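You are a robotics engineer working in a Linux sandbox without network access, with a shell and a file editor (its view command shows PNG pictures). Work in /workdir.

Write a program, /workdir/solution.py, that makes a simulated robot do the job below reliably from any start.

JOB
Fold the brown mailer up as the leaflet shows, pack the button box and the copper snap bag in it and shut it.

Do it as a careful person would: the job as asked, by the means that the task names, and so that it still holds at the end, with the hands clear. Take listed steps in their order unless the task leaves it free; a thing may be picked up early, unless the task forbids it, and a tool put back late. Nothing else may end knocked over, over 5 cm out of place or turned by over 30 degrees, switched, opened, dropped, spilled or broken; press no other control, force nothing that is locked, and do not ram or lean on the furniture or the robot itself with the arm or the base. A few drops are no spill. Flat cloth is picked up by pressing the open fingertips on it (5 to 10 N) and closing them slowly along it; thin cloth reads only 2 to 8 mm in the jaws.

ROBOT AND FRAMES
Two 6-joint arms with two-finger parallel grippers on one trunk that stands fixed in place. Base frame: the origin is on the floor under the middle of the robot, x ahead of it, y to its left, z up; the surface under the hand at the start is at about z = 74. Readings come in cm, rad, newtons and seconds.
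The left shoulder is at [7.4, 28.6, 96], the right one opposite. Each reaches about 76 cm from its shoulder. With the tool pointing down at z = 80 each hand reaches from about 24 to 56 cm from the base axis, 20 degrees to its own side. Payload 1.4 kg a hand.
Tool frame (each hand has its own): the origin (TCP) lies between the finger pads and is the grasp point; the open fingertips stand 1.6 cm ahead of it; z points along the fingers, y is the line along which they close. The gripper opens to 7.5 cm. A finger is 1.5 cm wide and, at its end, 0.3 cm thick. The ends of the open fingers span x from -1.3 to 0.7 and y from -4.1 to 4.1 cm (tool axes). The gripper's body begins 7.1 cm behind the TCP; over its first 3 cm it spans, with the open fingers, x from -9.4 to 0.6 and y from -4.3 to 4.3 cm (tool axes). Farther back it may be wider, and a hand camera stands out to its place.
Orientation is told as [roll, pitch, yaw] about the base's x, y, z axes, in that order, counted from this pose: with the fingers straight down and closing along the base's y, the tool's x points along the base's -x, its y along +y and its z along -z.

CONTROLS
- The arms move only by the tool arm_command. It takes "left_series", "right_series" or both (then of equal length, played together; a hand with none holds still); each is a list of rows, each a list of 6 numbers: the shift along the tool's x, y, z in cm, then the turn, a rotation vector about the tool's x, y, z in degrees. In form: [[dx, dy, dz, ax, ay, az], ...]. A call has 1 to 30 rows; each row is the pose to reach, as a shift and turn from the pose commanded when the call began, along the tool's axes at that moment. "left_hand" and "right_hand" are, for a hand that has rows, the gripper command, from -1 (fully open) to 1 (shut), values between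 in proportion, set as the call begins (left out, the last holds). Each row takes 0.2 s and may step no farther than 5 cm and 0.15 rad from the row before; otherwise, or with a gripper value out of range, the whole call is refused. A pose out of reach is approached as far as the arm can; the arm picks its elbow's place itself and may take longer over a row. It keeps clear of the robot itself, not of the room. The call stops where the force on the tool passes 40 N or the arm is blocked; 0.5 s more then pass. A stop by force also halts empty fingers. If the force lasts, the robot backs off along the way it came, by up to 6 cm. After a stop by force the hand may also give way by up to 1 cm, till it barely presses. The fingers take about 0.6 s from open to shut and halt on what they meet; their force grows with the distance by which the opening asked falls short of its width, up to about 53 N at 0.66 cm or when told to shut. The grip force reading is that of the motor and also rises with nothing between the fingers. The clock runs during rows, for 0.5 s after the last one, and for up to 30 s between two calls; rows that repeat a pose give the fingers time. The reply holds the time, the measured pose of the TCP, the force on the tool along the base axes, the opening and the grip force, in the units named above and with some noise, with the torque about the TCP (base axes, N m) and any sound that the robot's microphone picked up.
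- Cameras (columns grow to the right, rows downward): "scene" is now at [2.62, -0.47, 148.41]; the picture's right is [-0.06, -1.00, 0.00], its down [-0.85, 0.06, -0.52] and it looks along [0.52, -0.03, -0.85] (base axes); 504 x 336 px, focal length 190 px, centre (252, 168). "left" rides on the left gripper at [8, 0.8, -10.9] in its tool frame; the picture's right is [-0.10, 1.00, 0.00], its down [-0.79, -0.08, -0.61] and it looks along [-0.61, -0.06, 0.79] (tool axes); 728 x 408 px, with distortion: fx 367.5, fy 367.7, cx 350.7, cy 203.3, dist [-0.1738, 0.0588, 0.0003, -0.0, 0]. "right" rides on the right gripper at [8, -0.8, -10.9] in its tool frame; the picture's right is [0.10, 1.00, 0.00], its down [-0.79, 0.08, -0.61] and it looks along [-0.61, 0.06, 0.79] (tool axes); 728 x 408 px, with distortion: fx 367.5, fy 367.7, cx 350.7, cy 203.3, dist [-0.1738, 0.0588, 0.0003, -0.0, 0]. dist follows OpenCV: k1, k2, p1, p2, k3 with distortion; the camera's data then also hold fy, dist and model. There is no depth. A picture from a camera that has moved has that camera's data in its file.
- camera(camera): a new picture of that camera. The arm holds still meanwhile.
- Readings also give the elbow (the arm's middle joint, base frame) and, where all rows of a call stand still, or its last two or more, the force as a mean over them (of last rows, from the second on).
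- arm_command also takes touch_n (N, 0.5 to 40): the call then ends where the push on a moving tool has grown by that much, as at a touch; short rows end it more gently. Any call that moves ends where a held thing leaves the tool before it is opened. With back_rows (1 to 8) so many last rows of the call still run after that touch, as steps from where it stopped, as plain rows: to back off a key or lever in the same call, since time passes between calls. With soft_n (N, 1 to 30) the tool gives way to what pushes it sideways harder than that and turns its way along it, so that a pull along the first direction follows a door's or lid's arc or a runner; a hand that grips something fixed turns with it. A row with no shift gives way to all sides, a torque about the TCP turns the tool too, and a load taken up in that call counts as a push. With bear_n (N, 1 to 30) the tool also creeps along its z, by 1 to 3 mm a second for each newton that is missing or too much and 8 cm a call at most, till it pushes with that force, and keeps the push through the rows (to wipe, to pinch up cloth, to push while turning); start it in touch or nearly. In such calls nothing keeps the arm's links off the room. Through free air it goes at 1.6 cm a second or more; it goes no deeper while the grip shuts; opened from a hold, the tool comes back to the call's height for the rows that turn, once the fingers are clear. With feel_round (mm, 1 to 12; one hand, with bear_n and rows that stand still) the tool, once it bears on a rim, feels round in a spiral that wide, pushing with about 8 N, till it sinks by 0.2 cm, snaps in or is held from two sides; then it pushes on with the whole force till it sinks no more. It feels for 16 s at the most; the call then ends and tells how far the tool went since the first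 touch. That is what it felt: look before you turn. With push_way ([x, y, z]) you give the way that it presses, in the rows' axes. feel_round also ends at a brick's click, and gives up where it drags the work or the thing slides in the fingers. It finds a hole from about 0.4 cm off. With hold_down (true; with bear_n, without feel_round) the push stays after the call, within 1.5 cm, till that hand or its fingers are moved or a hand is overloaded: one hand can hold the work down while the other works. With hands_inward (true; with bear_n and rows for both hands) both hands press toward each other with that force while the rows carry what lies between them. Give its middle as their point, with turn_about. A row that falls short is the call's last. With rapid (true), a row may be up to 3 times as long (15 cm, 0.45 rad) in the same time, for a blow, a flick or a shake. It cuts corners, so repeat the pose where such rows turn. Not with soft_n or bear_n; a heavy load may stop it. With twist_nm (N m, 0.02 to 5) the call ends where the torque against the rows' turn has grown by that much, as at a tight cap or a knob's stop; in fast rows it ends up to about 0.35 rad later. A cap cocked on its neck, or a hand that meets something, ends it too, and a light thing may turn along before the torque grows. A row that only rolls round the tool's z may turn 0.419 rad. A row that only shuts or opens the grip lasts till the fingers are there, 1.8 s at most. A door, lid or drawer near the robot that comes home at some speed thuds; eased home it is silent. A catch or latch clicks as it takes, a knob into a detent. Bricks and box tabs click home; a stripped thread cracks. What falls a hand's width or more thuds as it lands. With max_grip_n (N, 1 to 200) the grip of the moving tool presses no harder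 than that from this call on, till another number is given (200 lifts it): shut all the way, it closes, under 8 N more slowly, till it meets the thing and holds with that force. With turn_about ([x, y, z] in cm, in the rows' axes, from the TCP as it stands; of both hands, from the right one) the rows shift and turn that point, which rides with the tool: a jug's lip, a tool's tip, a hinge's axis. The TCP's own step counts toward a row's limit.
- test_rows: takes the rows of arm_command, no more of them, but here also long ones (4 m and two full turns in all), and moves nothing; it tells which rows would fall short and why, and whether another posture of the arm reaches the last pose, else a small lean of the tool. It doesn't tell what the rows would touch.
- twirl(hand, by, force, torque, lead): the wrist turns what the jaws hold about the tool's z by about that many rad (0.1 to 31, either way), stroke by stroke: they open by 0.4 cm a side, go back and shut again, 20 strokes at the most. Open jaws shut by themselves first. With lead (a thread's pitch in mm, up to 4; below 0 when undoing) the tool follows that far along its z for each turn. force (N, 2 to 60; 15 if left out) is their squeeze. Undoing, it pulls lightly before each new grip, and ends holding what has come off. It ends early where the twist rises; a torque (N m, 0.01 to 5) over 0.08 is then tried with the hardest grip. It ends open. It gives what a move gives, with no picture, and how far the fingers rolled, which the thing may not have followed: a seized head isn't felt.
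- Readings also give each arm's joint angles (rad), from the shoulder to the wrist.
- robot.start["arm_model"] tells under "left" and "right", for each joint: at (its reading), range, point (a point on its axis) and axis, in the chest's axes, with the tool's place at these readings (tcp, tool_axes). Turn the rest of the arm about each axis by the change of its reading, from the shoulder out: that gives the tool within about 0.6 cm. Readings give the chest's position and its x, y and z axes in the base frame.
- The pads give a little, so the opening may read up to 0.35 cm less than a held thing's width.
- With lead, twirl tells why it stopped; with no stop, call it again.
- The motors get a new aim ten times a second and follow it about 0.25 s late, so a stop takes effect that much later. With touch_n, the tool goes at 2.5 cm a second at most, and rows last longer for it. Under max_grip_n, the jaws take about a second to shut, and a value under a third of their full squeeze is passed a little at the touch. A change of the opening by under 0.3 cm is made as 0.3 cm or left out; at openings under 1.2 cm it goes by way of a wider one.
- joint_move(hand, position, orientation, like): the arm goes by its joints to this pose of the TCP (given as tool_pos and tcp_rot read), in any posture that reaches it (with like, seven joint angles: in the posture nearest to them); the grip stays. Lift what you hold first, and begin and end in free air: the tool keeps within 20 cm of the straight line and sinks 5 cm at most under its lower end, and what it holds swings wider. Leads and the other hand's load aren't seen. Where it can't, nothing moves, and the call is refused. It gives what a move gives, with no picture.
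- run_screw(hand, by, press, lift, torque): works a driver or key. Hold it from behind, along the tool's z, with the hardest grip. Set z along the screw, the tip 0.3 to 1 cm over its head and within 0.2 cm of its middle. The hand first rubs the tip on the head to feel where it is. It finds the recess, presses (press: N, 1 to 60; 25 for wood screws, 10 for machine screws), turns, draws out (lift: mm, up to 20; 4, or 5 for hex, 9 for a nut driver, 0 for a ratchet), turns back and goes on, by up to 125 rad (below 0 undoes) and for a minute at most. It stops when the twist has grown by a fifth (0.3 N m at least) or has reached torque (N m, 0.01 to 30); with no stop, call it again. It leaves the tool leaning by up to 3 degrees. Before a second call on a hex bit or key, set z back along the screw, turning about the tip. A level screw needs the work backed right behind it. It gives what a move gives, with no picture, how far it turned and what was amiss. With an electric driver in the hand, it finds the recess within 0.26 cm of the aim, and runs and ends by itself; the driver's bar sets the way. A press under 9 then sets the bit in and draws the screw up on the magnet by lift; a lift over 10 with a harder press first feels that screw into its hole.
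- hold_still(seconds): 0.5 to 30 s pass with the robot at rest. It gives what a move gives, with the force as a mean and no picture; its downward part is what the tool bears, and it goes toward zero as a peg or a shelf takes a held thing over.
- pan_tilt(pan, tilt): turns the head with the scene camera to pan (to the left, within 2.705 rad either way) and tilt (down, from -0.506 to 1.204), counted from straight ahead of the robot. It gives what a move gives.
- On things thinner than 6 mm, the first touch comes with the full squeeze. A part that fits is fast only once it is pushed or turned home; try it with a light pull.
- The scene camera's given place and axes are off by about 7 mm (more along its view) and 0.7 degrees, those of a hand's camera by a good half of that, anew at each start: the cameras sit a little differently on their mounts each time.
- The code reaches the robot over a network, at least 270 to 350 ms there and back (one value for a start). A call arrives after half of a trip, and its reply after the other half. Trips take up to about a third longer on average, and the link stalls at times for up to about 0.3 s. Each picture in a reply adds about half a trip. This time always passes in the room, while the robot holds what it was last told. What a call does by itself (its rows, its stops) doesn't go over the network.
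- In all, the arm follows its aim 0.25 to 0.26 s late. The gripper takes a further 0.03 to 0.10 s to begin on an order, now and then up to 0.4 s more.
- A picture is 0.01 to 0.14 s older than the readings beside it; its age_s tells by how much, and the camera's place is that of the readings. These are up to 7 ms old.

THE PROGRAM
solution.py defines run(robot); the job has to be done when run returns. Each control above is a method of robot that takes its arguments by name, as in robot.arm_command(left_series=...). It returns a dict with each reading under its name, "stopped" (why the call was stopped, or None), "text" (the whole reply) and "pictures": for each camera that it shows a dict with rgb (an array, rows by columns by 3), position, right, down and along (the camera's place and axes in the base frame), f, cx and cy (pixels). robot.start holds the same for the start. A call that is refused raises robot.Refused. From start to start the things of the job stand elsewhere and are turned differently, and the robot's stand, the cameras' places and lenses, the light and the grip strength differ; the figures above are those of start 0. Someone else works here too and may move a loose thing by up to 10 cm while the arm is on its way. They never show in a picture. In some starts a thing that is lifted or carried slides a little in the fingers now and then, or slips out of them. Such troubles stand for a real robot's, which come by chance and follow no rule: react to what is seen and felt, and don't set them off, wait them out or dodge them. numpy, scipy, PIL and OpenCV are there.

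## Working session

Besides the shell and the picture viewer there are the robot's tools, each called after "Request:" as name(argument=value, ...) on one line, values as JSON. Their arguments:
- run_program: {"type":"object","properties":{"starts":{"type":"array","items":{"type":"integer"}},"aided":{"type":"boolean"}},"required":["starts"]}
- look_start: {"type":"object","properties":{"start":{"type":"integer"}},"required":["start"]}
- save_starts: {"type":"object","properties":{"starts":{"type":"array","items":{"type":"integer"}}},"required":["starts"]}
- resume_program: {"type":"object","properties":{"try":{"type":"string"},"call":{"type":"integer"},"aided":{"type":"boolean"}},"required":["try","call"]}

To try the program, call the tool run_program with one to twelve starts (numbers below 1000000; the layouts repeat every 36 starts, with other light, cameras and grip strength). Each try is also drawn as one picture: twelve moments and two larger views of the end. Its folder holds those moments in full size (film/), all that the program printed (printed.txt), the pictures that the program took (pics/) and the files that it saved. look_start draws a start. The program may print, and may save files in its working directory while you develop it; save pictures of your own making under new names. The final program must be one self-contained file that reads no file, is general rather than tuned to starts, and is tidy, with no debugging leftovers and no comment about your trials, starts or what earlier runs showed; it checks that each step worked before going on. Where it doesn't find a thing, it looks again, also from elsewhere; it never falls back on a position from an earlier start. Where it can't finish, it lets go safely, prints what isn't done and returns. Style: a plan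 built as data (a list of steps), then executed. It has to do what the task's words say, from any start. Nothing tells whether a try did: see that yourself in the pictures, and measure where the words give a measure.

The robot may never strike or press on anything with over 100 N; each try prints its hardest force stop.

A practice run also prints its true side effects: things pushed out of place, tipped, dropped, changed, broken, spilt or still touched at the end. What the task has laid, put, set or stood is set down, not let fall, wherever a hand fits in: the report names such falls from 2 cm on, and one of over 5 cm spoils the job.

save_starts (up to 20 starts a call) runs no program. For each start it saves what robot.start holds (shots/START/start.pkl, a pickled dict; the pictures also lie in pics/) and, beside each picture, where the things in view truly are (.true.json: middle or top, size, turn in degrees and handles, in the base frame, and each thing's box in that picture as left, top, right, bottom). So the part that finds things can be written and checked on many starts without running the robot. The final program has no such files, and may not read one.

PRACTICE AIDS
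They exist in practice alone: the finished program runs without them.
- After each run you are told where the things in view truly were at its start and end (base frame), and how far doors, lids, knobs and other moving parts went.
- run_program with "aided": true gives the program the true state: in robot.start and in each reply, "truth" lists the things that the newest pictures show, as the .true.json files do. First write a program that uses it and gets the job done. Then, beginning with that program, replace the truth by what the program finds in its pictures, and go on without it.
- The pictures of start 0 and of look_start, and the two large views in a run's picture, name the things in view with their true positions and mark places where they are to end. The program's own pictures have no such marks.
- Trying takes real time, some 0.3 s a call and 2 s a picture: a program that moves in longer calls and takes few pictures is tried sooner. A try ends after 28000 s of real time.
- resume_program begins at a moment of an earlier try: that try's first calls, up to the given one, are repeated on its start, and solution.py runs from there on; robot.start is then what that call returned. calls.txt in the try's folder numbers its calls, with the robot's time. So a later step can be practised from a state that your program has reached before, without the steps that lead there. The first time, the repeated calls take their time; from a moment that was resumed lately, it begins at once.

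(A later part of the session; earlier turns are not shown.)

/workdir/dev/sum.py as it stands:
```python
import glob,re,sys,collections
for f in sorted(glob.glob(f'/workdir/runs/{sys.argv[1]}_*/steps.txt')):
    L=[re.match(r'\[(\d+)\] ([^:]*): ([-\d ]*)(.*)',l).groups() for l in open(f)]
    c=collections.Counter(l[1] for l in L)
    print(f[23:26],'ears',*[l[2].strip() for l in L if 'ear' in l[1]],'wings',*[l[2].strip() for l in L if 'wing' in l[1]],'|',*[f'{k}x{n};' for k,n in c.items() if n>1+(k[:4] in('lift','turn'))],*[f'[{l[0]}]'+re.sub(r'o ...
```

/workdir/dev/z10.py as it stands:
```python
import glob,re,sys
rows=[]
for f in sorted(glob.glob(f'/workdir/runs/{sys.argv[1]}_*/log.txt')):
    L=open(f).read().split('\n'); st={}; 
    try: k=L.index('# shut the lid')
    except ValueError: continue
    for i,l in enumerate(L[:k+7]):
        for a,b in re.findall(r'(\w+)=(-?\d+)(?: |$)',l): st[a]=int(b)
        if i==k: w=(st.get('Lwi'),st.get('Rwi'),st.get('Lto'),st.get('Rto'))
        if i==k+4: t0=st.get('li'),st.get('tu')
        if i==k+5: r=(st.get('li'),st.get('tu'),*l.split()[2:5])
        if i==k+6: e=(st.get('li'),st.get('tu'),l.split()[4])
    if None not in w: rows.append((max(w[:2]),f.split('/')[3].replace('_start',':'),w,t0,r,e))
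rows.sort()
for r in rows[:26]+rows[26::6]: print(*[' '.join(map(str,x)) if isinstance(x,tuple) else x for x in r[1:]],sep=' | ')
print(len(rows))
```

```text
truly, at the start (base frame, cm): brown mailer middle [34.9, -5.5, 74.1], turned -85.0 degrees; button box middle [51.0, -26.6, 74.9], turned -111.0 degrees; brown mailer inside top [35.3, -5.4, 74.3], turned -85.0 degrees; copper snap bag middle [45.7, 20.9, 74.9], turned -175.0 degrees; brown mailer left front ear middle [26.0, 4.6, 74.1], turned to -0.0 degrees (shut 90.0, open 0.0); brown mailer left outer wall middle [33.9, 6.4, 74.1], turned to -0.0 degrees (shut 90.0, open 0.0); brown mailer left wall top middle [33.6, 9.8, 74.1], turned to -0.0 degrees (shut 90.0, open 0.0); brown mailer left inner wall middle [33.3, 13.1, 74.1], turned to -0.0 degrees (shut 90.0, open 0.0); knurled mast rod middle [31.5, -61.0, 81.0], turned -90.0 degrees; brown mailer front wall middle [26.8, -6.2, 74.1], turned to 0.0 degrees (shut 90.0, open 0.0); brown mailer left back ear middle [42.0, 6.0, 74.1], turned to 0.0 degrees (shut 90.0, open 0.0); plain mast rod middle [31.5, -66.5, 81.0], turned -90.0 degrees; teal thread cone middle [41.5, -59.2, 79.6], turned 120.0 degrees; brown mailer back wall middle [43.1, -4.7, 74.1], turned to -0.0 degrees (shut 90.0, open 0.0); peg block middle [31.5, -66.0, 75.2], turned -90.0 degrees; brown mailer left lid wing middle [50.3, 5.8, 74.1], turned to 0.0 degrees (shut 90.0, open 0.0)
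truly, at the end (base frame, cm): brown mailer middle [44.3, -1.2, 74.1], turned -93.0 degrees; brown mailer right wall top middle [43.8, -9.7, 80.3], turned to 89.6 degrees (shut 90.0, open 0.0); brown mailer right front ear middle [40.9, -9.6, 77.1], turned to 89.4 degrees (shut 90.0, open 0.0); brown mailer right outer wall middle [43.8, -10.1, 77.2], turned to 89.5 degrees (shut 90.0, open 0.0); brown mailer left front ear middle [41.7, 7.4, 77.1], turned to 89.4 degrees (shut 90.0, open 0.0); brown mailer left wall top middle [44.7, 7.3, 80.2], turned to 92.1 degrees (shut 90.0, open 0.0); brown mailer right inner wall middle [43.9, -9.3, 77.3], turned to 89.7 degrees (shut 90.0, open 0.0); brown mailer right lid wing middle [44.0, -8.5, 77.8], turned to 101.0 degrees (shut 90.0, open 0.0); brown mailer left outer wall middle [44.7, 7.6, 77.2], turned to 89.6 degrees (shut 90.0, open 0.0); brown mailer left inner wall middle [44.6, 6.9, 77.3], turned to 87.2 degrees (shut 90.0, open 0.0); brown mailer left lid wing middle [44.8, 6.2, 77.8], turned to 97.1 degrees (shut 90.0, open 0.0); brown mailer front wall middle [39.1, -1.0, 77.2], turned to 89.2 degrees (shut 90.0, open 0.0); brown mailer tuck flap middle [39.4, -1.0, 77.1], turned to 88.1 degrees (shut 90.0, open 0.0); brown mailer lid middle [44.3, -1.2, 80.0], turned to 91.5 degrees (shut 90.0, open 0.0); brown mailer back wall middle [49.3, -1.5, 77.2], turned to 91.2 degrees (shut 90.0, open 0.0); knurled mast rod middle [31.5, -61.0, 81.0], turned -90.0 degrees
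truly, parts that move: brown mailer left front ear turns from 90 (shut) to 0 (open) degrees: -0 at the start, -28.8 to 145 on the way, 89.4 at the end; brown mailer left outer wall turns from 90 (shut) to 0 (open) degrees: -0 at the start, -0 to 90.4 on the way, 89.6 at the end; brown mailer left wall top turns from 90 (shut) to 0 (open) degrees: -0 at the start, -0 to 99.7 on the way, 92.1 at the end; brown mailer left inner wall turns from 90 (shut) to 0 (open) degrees: -0 at the start, -0 to 119.6 on the way, 87.2 at the end; brown mailer front wall turns from 90 (shut) to 0 (open) degrees: 0 at the start, 0 to 148.8 on the way, 89.2 at the end; brown mailer left back ear turns from 90 (shut) to 0 (open) degrees: 0 at the start, -23.9 to 146.2 on the way, 89.4 at the end; brown mailer back wall turns from 90 (shut) to 0 (open) degrees: -0 at the start, -0 to 146.4 on the way, 91.2 at the end; brown mailer left lid wing turns from 90 (shut) to 0 (open) degrees: 0 at the start, 0 to 165.8 on the way, 97.1 at the end
[25] edge 23 far 68 mid 0 M 34.5,-5.4,-84.6 G -0.4,0.1,0.4
The mailer is folded, packed and shut.
last: [437] press lid home: 92 88 off 0.1,-0.1,0.3 {'tu': -12}  t=1044

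start 294: the program ran to its end; ended at 1033 s after 435 calls; force stops 0; side effects: none; picture: runs/114_start294/film.png
truly, at the start (base frame, cm): brown mailer middle [43.7, -6.8, 74.1], turned 68.0 degrees; button box middle [52.0, -38.4, 74.9], turned 90.0 degrees; brown mailer inside top [43.3, -6.7, 74.3], turned 68.0 degrees; copper snap bag middle [46.3, 32.4, 74.9], turned 136.0 degrees; knurled mast rod middle [31.5, -56.0, 81.0], turned -90.0 degrees; plain mast rod middle [31.5, -61.5, 81.0], turned -90.0 degrees; teal thread cone middle [41.5, -54.2, 79.6], turned 120.0 degrees; orange thread cone middle [41.5, -63.5, 79.6], turned -20.0 degrees; peg block middle [31.5, -61.0, 75.2], turned -90.0 degrees; black thumb nut middle [31.5, -66.5, 76.1], turned -90.0 degrees; purple thread cone middle [51.0, -54.2, 79.6], turned 50.0 degrees; yellow thread cone middle [51.0, -63.5, 79.6], turned -90.0 degrees; brown mailer left inner wall middle [36.8, -24.1, 74.1], turned to -0.0 degrees (shut 90.0, open 0.0); bar rest middle [34.5, -88.0, 74.6], turned -90.0 degrees; brown mailer left wall top middle [38.0, -21.0, 74.1], turned to -0.0 degrees (shut 90.0, open 0.0); cone stand base middle [45.2, -88.0, 78.5], turned -90.0 degrees
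truly, at the end (base frame, cm): brown mailer middle [43.7, -1.9, 74.1], turned -93.0 degrees; brown mailer right wall top middle [43.4, -10.4, 80.2], turned to 90.9 degrees (shut 90.0, open 0.0); brown mailer right front ear middle [40.4, -10.2, 77.1], turned to 89.4 degrees (shut 90.0, open 0.0); brown mailer right outer wall middle [43.3, -10.7, 77.2], turned to 89.5 degrees (shut 90.0, open 0.0); brown mailer right inner wall middle [43.4, -10.0, 77.3], turned to 88.4 degrees (shut 90.0, open 0.0); brown mailer right lid wing middle [43.5, -9.2, 77.8], turned to 99.5 degrees (shut 90.0, open 0.0); brown mailer left front ear middle [41.2, 6.8, 77.1], turned to 89.4 degrees (shut 90.0, open 0.0); brown mailer left wall top middle [44.1, 6.6, 80.2], turned to 93.5 degrees (shut 90.0, open 0.0); brown mailer left outer wall middle [44.2, 7.0, 77.2], turned to 89.6 degrees (shut 90.0, open 0.0); brown mailer left inner wall middle [44.1, 6.3, 77.2], turned to 85.8 degrees (shut 90.0, open 0.0); brown mailer left lid wing middle [44.2, 5.4, 77.8], turned to 100.7 degrees (shut 90.0, open 0.0); brown mailer front wall middle [38.6, -1.6, 77.2], turned to 89.2 degrees (shut 90.0, open 0.0); brown mailer tuck flap middle [38.9, -1.7, 77.1], turned to 88.1 degrees (shut 90.0, open 0.0); brown mailer lid middle [43.8, -1.9, 80.0], turned to 91.5 degrees (shut 90.0, open 0.0); brown mailer back wall middle [48.8, -2.1, 77.2], turned to 91.2 degrees (shut 90.0, open 0.0); knurled mast rod middle [31.5, -56.0, 81.0], turned -90.0 degrees
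truly, parts that move: brown mailer left inner wall turns from 90 (shut) to 0 (open) degrees: -0 at the start, -0 to 111.3 on the way, 85.8 at the end; brown mailer left wall top turns from 90 (shut) to 0 (open) degrees: -0 at the start, -0 to 99.7 on the way, 93.5 at the end; brown mailer right lid wing turns from 90 (shut) to 0 (open) degrees: 0 at the start, -0.1 to 171.7 on the way, 99.5 at the end; brown mailer left back ear turns from 90 (shut) to 0 (open) degrees: 0 at the start, -23.8 to 153.1 on the way, 89.4 at the end; brown mailer left outer wall turns from 90 (shut) to 0 (open) degrees: -0 at the start, -0 to 90.4 on the way, 89.6 at the end; brown mailer right back ear turns from 90 (shut) to 0 (open) degrees: 0 at the start, -23.8 to 151.7 on the way, 89.4 at the end; brown mailer left lid wing turns from 90 (shut) to 0 (open) degrees: 0 at the start, -0.1 to 171.6 on the way, 100.7 at the end; brown mailer tuck flap turns from 90 (shut) to 0 (open) degrees: -0 at the start, -0 to 115.6 on the way, 88.1 at the end
[25] edge 24 far 67 mid 0 M 43.5,-6.9,68.5 G -0.2,-0.1,0.5
The mailer is folded, packed and shut.
last: [435] press lid home: 92 88 off -0.1,0.0,0.1 {'tu': -12, 'Lto': -4}  t=1033

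start 295: the program ran to its end; ended at 1011 s after 413 calls; force stops 0; side effects: none; picture: runs/114_start295/film.png
truly, at the start (base frame, cm): brown mailer middle [39.3, 2.5, 74.1], turned -97.0 degrees; button box middle [40.6, -31.0, 74.9], turned -57.0 degrees; brown mailer inside top [39.7, 2.5, 74.3], turned -97.0 degrees; copper snap bag middle [45.4, 36.6, 74.9], turned 73.0 degrees; brown mailer right front ear middle [30.0, -7.2, 74.1], turned to -0.0 degrees (shut 90.0, open 0.0); brown mailer right outer wall middle [37.9, -9.3, 74.1], turned to -0.0 degrees (shut 90.0, open 0.0); brown mailer right wall top middle [37.4, -12.7, 74.1], turned to -0.0 degrees (shut 90.0, open 0.0); brown mailer right inner wall middle [37.0, -15.9, 74.1], turned to -0.0 degrees (shut 90.0, open 0.0); brown mailer front wall middle [31.2, 3.5, 74.1], turned to 0.0 degrees (shut 90.0, open 0.0); brown mailer right back ear middle [46.0, -9.2, 74.1], turned to 0.0 degrees (shut 90.0, open 0.0); brown mailer back wall middle [47.5, 1.5, 74.1], turned to -0.0 degrees (shut 90.0, open 0.0); brown mailer right lid wing middle [54.2, -9.4, 74.1], turned to 0.0 degrees (shut 90.0, open 0.0); brown mailer left front ear middle [32.7, 14.2, 74.1], turned to -0.0 degrees (shut 90.0, open 0.0); brown mailer left outer wall middle [40.8, 14.3, 74.1], turned to -0.0 degrees (shut 90.0, open 0.0); brown mailer lid middle [55.5, 0.5, 74.1], turned to -0.0 degrees (shut 90.0, open 0.0); brown mailer left back ear middle [48.7, 12.2, 74.1], turned to 0.0 degrees (shut 90.0, open 0.0)
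truly, at the end (base frame, cm): brown mailer middle [42.2, -0.1, 74.1], turned -91.0 degrees; brown mailer right wall top middle [42.0, -8.6, 80.3], turned to 89.6 degrees (shut 90.0, open 0.0); brown mailer left wall top middle [42.4, 8.4, 80.2], turned to 90.9 degrees (shut 90.0, open 0.0); brown mailer left front ear middle [39.4, 8.5, 77.1], turned to 89.4 degrees (shut 90.0, open 0.0); brown mailer right front ear middle [39.0, -8.5, 77.1], turned to 89.4 degrees (shut 90.0, open 0.0); brown mailer right outer wall middle [42.0, -8.9, 77.2], turned to 89.5 degrees (shut 90.0, open 0.0); brown mailer left outer wall middle [42.4, 8.8, 77.2], turned to 89.5 degrees (shut 90.0, open 0.0); brown mailer right inner wall middle [42.0, -8.2, 77.3], turned to 89.7 degrees (shut 90.0, open 0.0); brown mailer left inner wall middle [42.3, 8.1, 77.3], turned to 88.4 degrees (shut 90.0, open 0.0); brown mailer left lid wing middle [42.5, 7.2, 77.8], turned to 99.7 degrees (shut 90.0, open 0.0); brown mailer right lid wing middle [42.1, -7.4, 77.8], turned to 100.8 degrees (shut 90.0, open 0.0); brown mailer front wall middle [37.0, 0.0, 77.2], turned to 89.2 degrees (shut 90.0, open 0.0); brown mailer tuck flap middle [37.3, 0.0, 77.1], turned to 88.1 degrees (shut 90.0, open 0.0); brown mailer lid middle [42.2, -0.1, 80.0], turned to 91.5 degrees (shut 90.0, open 0.0); brown mailer back wall middle [47.2, -0.2, 77.2], turned to 91.2 degrees (shut 90.0, open 0.0); knurled mast rod middle [31.5, -56.0, 81.0], turned -90.0 degrees
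truly, parts that move: brown mailer right front ear turns from 90 (shut) to 0 (open) degrees: -0 at the start, -28.8 to 146.1 on the way, 89.4 at the end; brown mailer right outer wall turns from 90 (shut) to 0 (open) degrees: -0 at the start, -0 to 90.5 on the way, 89.5 at the end; brown mailer right wall top turns from 90 (shut) to 0 (open) degrees: -0 at the start, -0 to 99.2 on the way, 89.6 at the end; brown mailer right inner wall turns from 90 (shut) to 0 (open) degrees: -0 at the start, -0 to 119.3 on the way, 89.7 at the end; brown mailer front wall turns from 90 (shut) to 0 (open) degrees: 0 at the start, 0 to 148.9 on the way, 89.2 at the end; brown mailer right back ear turns from 90 (shut) to 0 (open) degrees: 0 at the start, -23.9 to 141.3 on the way, 89.4 at the end; brown mailer back wall turns from 90 (shut) to 0 (open) degrees: -0 at the start, -0 to 146.4 on the way, 91.2 at the end; brown mailer right lid wing turns from 90 (shut) to 0 (open) degrees: 0 at the start, 0 to 171.9 on the way, 100.8 at the end
[25] edge 25 far 68 mid 0 M 40.1,2.6,-97.0 G 0.8,0.1,-0.0
The mailer is folded, packed and shut.
last: [413] press lid home: 92 88 off -0.1,-0.2,-0.2 {'tu': -12}  t=1011

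start 296: the program ran to its end; ended at 1066 s after 448 calls; force stops 0; side effects: none; picture: runs/114_start296/film.png
truly, at the start (base frame, cm): brown mailer middle [46.7, 6.3, 74.1], turned 44.0 degrees; button box middle [44.5, -30.7, 74.9], turned 141.0 degrees; brown mailer inside top [46.5, 6.5, 74.3], turned 44.0 degrees; copper snap bag middle [50.4, 33.3, 74.9], turned -143.0 degrees; brown mailer left inner wall middle [33.3, -6.6, 74.1], turned to -0.0 degrees (shut 90.0, open 0.0); brown mailer left wall top middle [35.7, -4.3, 74.1], turned to -0.0 degrees (shut 90.0, open 0.0); brown mailer left outer wall middle [38.1, -2.0, 74.1], turned to -0.0 degrees (shut 90.0, open 0.0); brown mailer left back ear middle [33.4, 4.6, 74.1], turned to 0.0 degrees (shut 90.0, open 0.0); brown mailer left front ear middle [44.6, -7.0, 74.1], turned to -0.0 degrees (shut 90.0, open 0.0); brown mailer left lid wing middle [28.3, 11.1, 74.1], turned to -0.0 degrees (shut 90.0, open 0.0); brown mailer back wall middle [41.1, 12.2, 74.1], turned to -0.0 degrees (shut 90.0, open 0.0); brown mailer front wall middle [52.4, 0.4, 74.1], turned to 0.0 degrees (shut 90.0, open 0.0); brown mailer lid middle [35.5, 18.0, 74.1], turned to -0.0 degrees (shut 90.0, open 0.0); brown mailer tuck flap middle [30.2, 23.5, 74.1], turned to -0.0 degrees (shut 90.0, open 0.0); brown mailer right lid wing middle [42.7, 24.9, 74.1], turned to 0.0 degrees (shut 90.0, open 0.0); brown mailer right back ear middle [48.9, 19.5, 74.1], turned to 0.0 degrees (shut 90.0, open 0.0)
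truly, at the end (base frame, cm): brown mailer middle [43.2, -1.2, 74.1], turned -92.0 degrees; brown mailer right wall top middle [43.0, -9.7, 80.3], turned to 88.8 degrees (shut 90.0, open 0.0); brown mailer right front ear middle [40.1, -9.6, 77.1], turned to 89.4 degrees (shut 90.0, open 0.0); brown mailer left wall top middle [43.5, 7.4, 80.3], turned to 88.5 degrees (shut 90.0, open 0.0); brown mailer left front ear middle [40.5, 7.4, 77.1], turned to 89.4 degrees (shut 90.0, open 0.0); brown mailer right outer wall middle [43.0, -10.0, 77.2], turned to 89.5 degrees (shut 90.0, open 0.0); brown mailer right inner wall middle [43.0, -9.3, 77.3], turned to 90.5 degrees (shut 90.0, open 0.0); brown mailer right lid wing middle [43.2, -8.4, 77.8], turned to 101.2 degrees (shut 90.0, open 0.0); brown mailer left outer wall middle [43.5, 7.7, 77.2], turned to 89.5 degrees (shut 90.0, open 0.0); brown mailer left inner wall middle [43.4, 7.0, 77.3], turned to 90.8 degrees (shut 90.0, open 0.0); brown mailer left lid wing middle [43.6, 6.3, 77.8], turned to 96.7 degrees (shut 90.0, open 0.0); brown mailer front wall middle [38.0, -1.0, 77.2], turned to 89.2 degrees (shut 90.0, open 0.0); brown mailer tuck flap middle [38.3, -1.0, 77.1], turned to 88.1 degrees (shut 90.0, open 0.0); brown mailer lid middle [43.3, -1.2, 80.0], turned to 91.5 degrees (shut 90.0, open 0.0); brown mailer back wall middle [48.3, -1.3, 77.2], turned to 91.2 degrees (shut 90.0, open 0.0); teal thread cone middle [51.5, -54.2, 79.6], turned 120.0 degrees
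truly, parts that move: brown mailer left inner wall turns from 90 (shut) to 0 (open) degrees: -0 at the start, -0 to 119.5 on the way, 90.8 at the end; brown mailer left wall top turns from 90 (shut) to 0 (open) degrees: -0 at the start, -0 to 99.7 on the way, 88.5 at the end; brown mailer left outer wall turns from 90 (shut) to 0 (open) degrees: -0 at the start, -0 to 90.4 on the way, 89.5 at the end; brown mailer left back ear turns from 90 (shut) to 0 (open) degrees: 0 at the start, -27.8 to 136.6 on the way, 89.4 at the end; brown mailer left front ear turns from 90 (shut) to 0 (open) degrees: -0 at the start, -42.2 to 146.3 on the way, 89.4 at the end; brown mailer left lid wing turns from 90 (shut) to 0 (open) degrees: -0 at the start, -1.1 to 165.4 on the way, 96.7 at the end; brown mailer back wall turns from 90 (shut) to 0 (open) degrees: -0 at the start, -0.1 to 148.3 on the way, 91.2 at the end; brown mailer front wall turns from 90 (shut) to 0 (open) degrees: 0 at the start, 0 to 153.4 on the way, 89.2 at the end
[25] edge 35 far 76 mid 0 M 46.9,7.0,44.5 G 0.2,0.7,0.5
The mailer is folded, packed and shut.
last: [448] press lid home: 92 88 off -0.2,0.1,0.7 {'tu': -13}  t=1065

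start 297: the program ran to its end; ended at 1042 s after 444 calls; force stops 0; side effects: none; picture: runs/114_start297/film.png
truly, at the start (base frame, cm): brown mailer middle [39.7, -0.1, 74.1], turned -117.0 degrees; button box middle [52.3, -25.9, 74.9], turned 83.0 degrees; brown mailer inside top [40.1, -0.3, 74.3], turned -117.0 degrees; copper snap bag middle [37.3, 23.6, 74.9], turned 139.0 degrees; brown mailer left front ear middle [37.3, 13.1, 74.1], turned to -0.0 degrees (shut 90.0, open 0.0); brown mailer right inner wall middle [31.4, -16.8, 74.1], turned to -0.0 degrees (shut 90.0, open 0.0); brown mailer right wall top middle [32.9, -13.8, 74.1], turned to -0.0 degrees (shut 90.0, open 0.0); brown mailer right back ear middle [42.1, -13.4, 74.1], turned to 0.0 degrees (shut 90.0, open 0.0); brown mailer front wall middle [32.4, 3.5, 74.1], turned to 0.0 degrees (shut 90.0, open 0.0); brown mailer right outer wall middle [34.4, -10.8, 74.1], turned to -0.0 degrees (shut 90.0, open 0.0); brown mailer right lid wing middle [49.8, -16.3, 74.1], turned to 0.0 degrees (shut 90.0, open 0.0); brown mailer left outer wall middle [45.0, 10.5, 74.1], turned to -0.0 degrees (shut 90.0, open 0.0); brown mailer left wall top middle [46.5, 13.5, 74.1], turned to -0.0 degrees (shut 90.0, open 0.0); brown mailer left inner wall middle [48.0, 16.5, 74.1], turned to -0.0 degrees (shut 90.0, open 0.0); brown mailer right front ear middle [27.7, -6.1, 74.1], turned to -0.0 degrees (shut 90.0, open 0.0); brown mailer back wall middle [47.1, -3.8, 74.1], turned to -0.0 degrees (shut 90.0, open 0.0)
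truly, at the end (base frame, cm): brown mailer middle [44.7, -1.2, 74.1], turned -93.0 degrees; brown mailer right wall top middle [44.3, -9.8, 80.3], turned to 88.7 degrees (shut 90.0, open 0.0); brown mailer right front ear middle [41.4, -9.6, 77.1], turned to 89.4 degrees (shut 90.0, open 0.0); brown mailer right outer wall middle [44.3, -10.1, 77.2], turned to 89.5 degrees (shut 90.0, open 0.0); brown mailer left front ear middle [42.2, 7.4, 77.1], turned to 89.4 degrees (shut 90.0, open 0.0); brown mailer left wall top middle [45.1, 7.3, 80.3], turned to 90.1 degrees (shut 90.0, open 0.0); brown mailer right inner wall middle [44.4, -9.4, 77.3], turned to 90.6 degrees (shut 90.0, open 0.0); brown mailer right lid wing middle [44.5, -8.5, 77.8], turned to 101.1 degrees (shut 90.0, open 0.0); brown mailer left outer wall middle [45.1, 7.6, 77.2], turned to 89.5 degrees (shut 90.0, open 0.0); brown mailer left inner wall middle [45.1, 6.9, 77.3], turned to 89.2 degrees (shut 90.0, open 0.0); brown mailer left lid wing middle [45.2, 6.2, 77.8], turned to 97.0 degrees (shut 90.0, open 0.0); brown mailer front wall middle [39.5, -1.0, 77.2], turned to 89.2 degrees (shut 90.0, open 0.0); brown mailer tuck flap middle [39.9, -1.0, 77.1], turned to 88.1 degrees (shut 90.0, open 0.0); brown mailer lid middle [44.8, -1.2, 80.0], turned to 91.5 degrees (shut 90.0, open 0.0); brown mailer back wall middle [49.8, -1.5, 77.2], turned to 91.2 degrees (shut 90.0, open 0.0); knurled mast rod middle [31.5, -56.0, 81.0], turned -90.0 degrees
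truly, parts that move: brown mailer left front ear turns from 90 (shut) to 0 (open) degrees: -0 at the start, -20.6 to 146.1 on the way, 89.4 at the end; brown mailer right inner wall turns from 90 (shut) to 0 (open) degrees: -0 at the start, -0 to 119.4 on the way, 90.6 at the end; brown mailer right wall top turns from 90 (shut) to 0 (open) degrees: -0 at the start, -0 to 98.6 on the way, 88.7 at the end; brown mailer right back ear turns from 90 (shut) to 0 (open) degrees: 0 at the start, -21.5 to 149.8 on the way, 89.4 at the end; brown mailer front wall turns from 90 (shut) to 0 (open) degrees: 0 at the start, 0 to 145.8 on the way, 89.2 at the end; brown mailer right outer wall turns from 90 (shut) to 0 (open) degrees: -0 at the start, -0 to 90.4 on the way, 89.5 at the end; brown mailer right lid wing turns from 90 (shut) to 0 (open) degrees: 0 at the start, -0.1 to 172 on the way, 101.1 at the end; brown mailer left outer wall turns from 90 (shut) to 0 (open) degrees: -0 at the start, -0 to 90.4 on the way, 89.5 at the end
[25] edge 23 far 66 mid 0 M 38.8,0.0,-116.2 G -0.9,0.1,0.8
The mailer is folded, packed and shut.
last: [444] press lid home: 92 88 off 0.1,0.1,0.5 {'tu': -13}  t=1041

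start 298: the program ran to its end; ended at 977 s after 412 calls; force stops 0; side effects: none; picture: runs/114_start298/film.png
truly, at the start (base frame, cm): brown mailer middle [42.9, -7.3, 74.1], turned -62.0 degrees; button box middle [48.2, -36.0, 74.9], turned 29.0 degrees; brown mailer inside top [43.3, -7.1, 74.3], turned -62.0 degrees; copper snap bag middle [39.8, 25.1, 74.9], turned 80.0 degrees; knurled mast rod middle [36.5, -61.0, 81.0], turned -90.0 degrees; brown mailer left inner wall middle [34.1, 9.1, 74.1], turned to -0.0 degrees (shut 90.0, open 0.0); plain mast rod middle [36.5, -66.5, 81.0], turned -90.0 degrees; brown mailer left wall top middle [35.7, 6.2, 74.1], turned to -0.0 degrees (shut 90.0, open 0.0); brown mailer left front ear middle [30.7, -1.6, 74.1], turned to -0.0 degrees (shut 90.0, open 0.0); brown mailer left outer wall middle [37.3, 3.2, 74.1], turned to -0.0 degrees (shut 90.0, open 0.0); teal thread cone middle [46.5, -59.2, 79.6], turned 120.0 degrees; peg block middle [36.5, -66.0, 75.2], turned -90.0 degrees; brown mailer left back ear middle [44.9, 6.0, 74.1], turned to 0.0 degrees (shut 90.0, open 0.0); black thumb nut middle [36.5, -71.5, 76.1], turned -90.0 degrees; brown mailer front wall middle [35.7, -11.2, 74.1], turned to 0.0 degrees (shut 90.0, open 0.0); orange thread cone middle [46.5, -68.5, 79.6], turned -20.0 degrees
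truly, at the end (base frame, cm): brown mailer middle [43.5, -0.4, 74.1], turned -95.0 degrees; brown mailer right wall top middle [42.8, -8.9, 80.3], turned to 89.5 degrees (shut 90.0, open 0.0); brown mailer right front ear middle [39.8, -8.7, 77.1], turned to 89.4 degrees (shut 90.0, open 0.0); brown mailer left front ear middle [41.4, 8.3, 77.1], turned to 89.4 degrees (shut 90.0, open 0.0); brown mailer right outer wall middle [42.7, -9.3, 77.2], turned to 89.5 degrees (shut 90.0, open 0.0); brown mailer left wall top middle [44.3, 8.0, 80.3], turned to 89.7 degrees (shut 90.0, open 0.0); brown mailer right inner wall middle [42.8, -8.5, 77.3], turned to 89.8 degrees (shut 90.0, open 0.0); brown mailer right lid wing middle [43.0, -7.7, 77.8], turned to 100.4 degrees (shut 90.0, open 0.0); brown mailer left outer wall middle [44.3, 8.4, 77.2], turned to 89.5 degrees (shut 90.0, open 0.0); brown mailer left inner wall middle [44.2, 7.7, 77.3], turned to 89.6 degrees (shut 90.0, open 0.0); brown mailer left lid wing middle [44.3, 6.8, 77.8], turned to 100.9 degrees (shut 90.0, open 0.0); brown mailer front wall middle [38.3, 0.0, 77.2], turned to 89.2 degrees (shut 90.0, open 0.0); brown mailer tuck flap middle [38.6, 0.0, 77.1], turned to 88.1 degrees (shut 90.0, open 0.0); brown mailer lid middle [43.5, -0.4, 80.0], turned to 91.5 degrees (shut 90.0, open 0.0); brown mailer back wall middle [48.6, -0.9, 77.2], turned to 91.2 degrees (shut 90.0, open 0.0)
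truly, parts that move: brown mailer left inner wall turns from 90 (shut) to 0 (open) degrees: -0 at the start, -0 to 119.7 on the way, 89.6 at the end; brown mailer left wall top turns from 90 (shut) to 0 (open) degrees: -0 at the start, -0.1 to 99.5 on the way, 89.7 at the end; brown mailer left front ear turns from 90 (shut) to 0 (open) degrees: -0 at the start, -28.3 to 144.6 on the way, 89.4 at the end; brown mailer left outer wall turns from 90 (shut) to 0 (open) degrees: -0 at the start, -0 to 90.4 on the way, 89.5 at the end; brown mailer left back ear turns from 90 (shut) to 0 (open) degrees: 0 at the start, -23.9 to 153.9 on the way, 89.4 at the end; brown mailer front wall turns from 90 (shut) to 0 (open) degrees: 0 at the start, 0 to 148.7 on the way, 89.2 at the end; brown mailer right front ear turns from 90 (shut) to 0 (open) degrees: -0 at the start, -28.3 to 145.8 on the way, 89.4 at the end; brown mailer right inner wall turns from 90 (shut) to 0 (open) degrees: -0 at the start, -0 to 119.1 on the way, 89.8 at the end
[25] edge 29 far 73 mid 0 M 43.3,-7.3,-61.8 G 0.4,0.0,0.2
The mailer is folded, packed and shut.
last: [412] press lid home: 92 88 off 0.1,0.2,-0.5 {'tu': -15}  t=977

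start 247: the program ran to its end; ended at 983 s after 424 calls; force stops 0; side effects: none; picture: runs/114_start247/film.png
truly, at the start (base frame, cm): brown mailer middle [46.1, 10.5, 74.1], turned 17.0 degrees; button box middle [44.4, -37.6, 74.9], turned -140.0 degrees; brown mailer inside top [46.0, 10.9, 74.3], turned 17.0 degrees; copper snap bag middle [41.7, 44.8, 74.9], turned 41.0 degrees; knurled mast rod middle [31.5, -51.0, 81.0], turned -90.0 degrees; teal thread cone middle [41.5, -49.2, 79.6], turned 120.0 degrees; plain mast rod middle [31.5, -56.5, 81.0], turned -90.0 degrees; orange thread cone middle [41.5, -58.5, 79.6], turned -20.0 degrees; purple thread cone middle [51.0, -49.2, 79.6], turned 50.0 degrees; peg block middle [31.5, -56.0, 75.2], turned -90.0 degrees; black thumb nut middle [31.5, -61.5, 76.1], turned -90.0 degrees; yellow thread cone middle [51.0, -58.5, 79.6], turned -90.0 degrees; brown mailer tuck flap middle [39.1, 33.3, 74.1], turned to -0.0 degrees (shut 90.0, open 0.0); brown mailer lid middle [41.3, 26.0, 74.1], turned to -0.0 degrees (shut 90.0, open 0.0); brown mailer left lid wing middle [31.8, 23.1, 74.1], turned to 0.0 degrees (shut 90.0, open 0.0); brown mailer right lid wing middle [50.8, 28.9, 74.1], turned to 0.0 degrees (shut 90.0, open 0.0)
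truly, at the end (base frame, cm): brown mailer middle [43.2, -0.4, 74.1], turned -91.0 degrees; brown mailer right wall top middle [43.0, -8.9, 80.3], turned to 83.4 degrees (shut 90.0, open 0.0); brown mailer right front ear middle [40.1, -8.8, 77.1], turned to 89.4 degrees (shut 90.0, open 0.0); brown mailer left wall top middle [43.4, 8.2, 80.2], turned to 91.3 degrees (shut 90.0, open 0.0); brown mailer left front ear middle [40.5, 8.2, 77.1], turned to 89.4 degrees (shut 90.0, open 0.0); brown mailer right outer wall middle [43.0, -9.2, 77.2], turned to 89.6 degrees (shut 90.0, open 0.0); brown mailer right inner wall middle [43.0, -8.5, 77.4], turned to 95.9 degrees (shut 90.0, open 0.0); brown mailer right lid wing middle [43.2, -7.6, 77.8], turned to 101.0 degrees (shut 90.0, open 0.0); brown mailer left outer wall middle [43.4, 8.5, 77.2], turned to 89.5 degrees (shut 90.0, open 0.0); brown mailer left inner wall middle [43.4, 7.8, 77.3], turned to 88.0 degrees (shut 90.0, open 0.0); brown mailer left lid wing middle [43.5, 7.2, 77.8], turned to 94.2 degrees (shut 90.0, open 0.0); brown mailer front wall middle [38.0, -0.2, 77.2], turned to 89.2 degrees (shut 90.0, open 0.0); brown mailer tuck flap middle [38.3, -0.3, 77.1], turned to 88.1 degrees (shut 90.0, open 0.0); brown mailer lid middle [43.2, -0.4, 80.0], turned to 91.5 degrees (shut 90.0, open 0.0); brown mailer back wall middle [48.3, -0.5, 77.2], turned to 91.2 degrees (shut 90.0, open 0.0); teal thread cone middle [41.5, -49.2, 79.6], turned 120.0 degrees
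truly, parts that move: brown mailer tuck flap turns from 90 (shut) to 0 (open) degrees: -0 at the start, -0 to 115.6 on the way, 88.1 at the end; brown mailer lid turns from 90 (shut) to 0 (open) degrees: -0 at the start, -9.7 to 91.5 on the way, 91.5 at the end; brown mailer left lid wing turns from 90 (shut) to 0 (open) degrees: 0 at the start, -0.3 to 160.4 on the way, 94.2 at the end; brown mailer right lid wing turns from 90 (shut) to 0 (open) degrees: 0 at the start, 0 to 171.9 on the way, 101 at the end; brown mailer left front ear turns from 90 (shut) to 0 (open) degrees: -0 at the start, -28.8 to 144.3 on the way, 89.4 at the end; brown mailer left back ear turns from 90 (shut) to 0 (open) degrees: 0 at the start, -23.9 to 141 on the way, 89.4 at the end; brown mailer back wall turns from 90 (shut) to 0 (open) degrees: -0 at the start, -0.2 to 146.4 on the way, 91.2 at the end; brown mailer left inner wall turns from 90 (shut) to 0 (open) degrees: -0 at the start, -0 to 117.1 on the way, 88 at the end
[25] edge 24 far 69 mid 0 M 45.8,10.4,17.1 G -0.3,-0.1,0.1
The mailer is folded, packed and shut.
last: [424] press lid home: 92 88 off -0.1,0.0,-0.3 {'tu': -11, 'Rto': 6, 'Rin': -6}  t=983
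```

```bash
cd /workdir; python3 dev/sum.py 114 | cut -c1-220; sed -i "s#glob.glob('/workdir/runs/099_\*/log.txt')+glob.glob('/workdir/runs/1\[01\]\*/log.txt')#glob.glob(f'/workdir/runs/{sys.argv[1]}_*/log.txt')#" dev/z10.py; python3 dev/z10.py 114
```

```text
247 ears 84 82 84 85 wings 101 94 |
288 ears 84 83 85 86 wings 101 101 | lay blank sidewaysx2; lift front wallx3; turn box to face robotx3; roll left wall inx2;
290 ears 85 84 85 88 wings 100 98 |
291 ears 83 85 84 86 wings 101 100 |
292 ears 84 83 84 87 wings 101 97 |
293 ears 85 84 86 85 wings 101 97 | move button box out ofx2; [35]the button box is not in the jaws
294 ears 84 88 85 88 wings 100 101 | lay blank sidewaysx2; turn box to face robotx3;
295 ears 84 83 85 82 wings 101 100 |
296 ears 86 80 85 87 wings 101 97 | turn box to face robotx3;
297 ears 86 86 84 86 wings 101 97 | turn box to face robotx3; pack copper snap bagx2; [328]the copper snap bag cannot be taken as it lies
298 ears 84 88 85 82 wings 101 101 |
114:290 | 98 100 91 90 | 10 114 | 71 108 r13 1.7,-2.4,7.7 e-0.3,0.1,0.5 | 91 88 e0.0,0.3,0.1
114:247 | 94 101 91 84 | 10 115 | 72 108 r13 1.7,-2.5,7.6 e-0.3,0.1,0.5 | 92 88 e0.2,0.3,0.0
114:288 | 101 101 93 84 | 12 116 | 72 111 r13 1.7,-2.4,7.5 e-0.3,0.2,0.4 | 92 88 e0.1,0.5,0.1
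114:291 | 100 101 91 92 | 12 116 | 72 111 r13 1.5,-2.0,7.5 e-0.5,0.6,0.4 | 92 88 e-0.1,0.4,0.0
114:292 | 97 101 86 86 | 10 114 | 72 110 r13 1.6,-2.4,7.5 e-0.4,0.2,0.3 | 91 88 e0.1,0.1,-0.0
114:293 | 97 101 92 90 | 10 115 | 71 107 r13 1.7,-2.4,7.7 e-0.3,0.2,0.5 | 91 88 e-0.1,0.3,0.1
114:294 | 101 100 94 91 | 11 114 | 71 107 r13 1.7,-2.3,7.6 e-0.3,0.3,0.5 | 91 88 e0.1,0.1,-0.0
114:295 | 100 101 91 90 | 13 116 | 72 108 r13 1.8,-2.3,7.6 e-0.2,0.3,0.5 | 91 88 e0.1,0.1,0.0
114:296 | 97 101 89 89 | 11 114 | 71 108 r13 1.7,-2.3,7.6 e-0.3,0.3,0.5 | 91 88 e0.1,0.2,-0.0
114:297 | 97 101 90 89 | 12 116 | 72 106 r13 1.8,-2.5,7.5 e-0.2,0.1,0.4 | 91 88 e0.3,0.1,-0.1
114:298 | 101 101 90 90 | 9 116 | 71 108 r13 1.6,-2.4,7.6 e-0.4,0.2,0.5 | 91 88 e0.0,0.1,0.0
11
```

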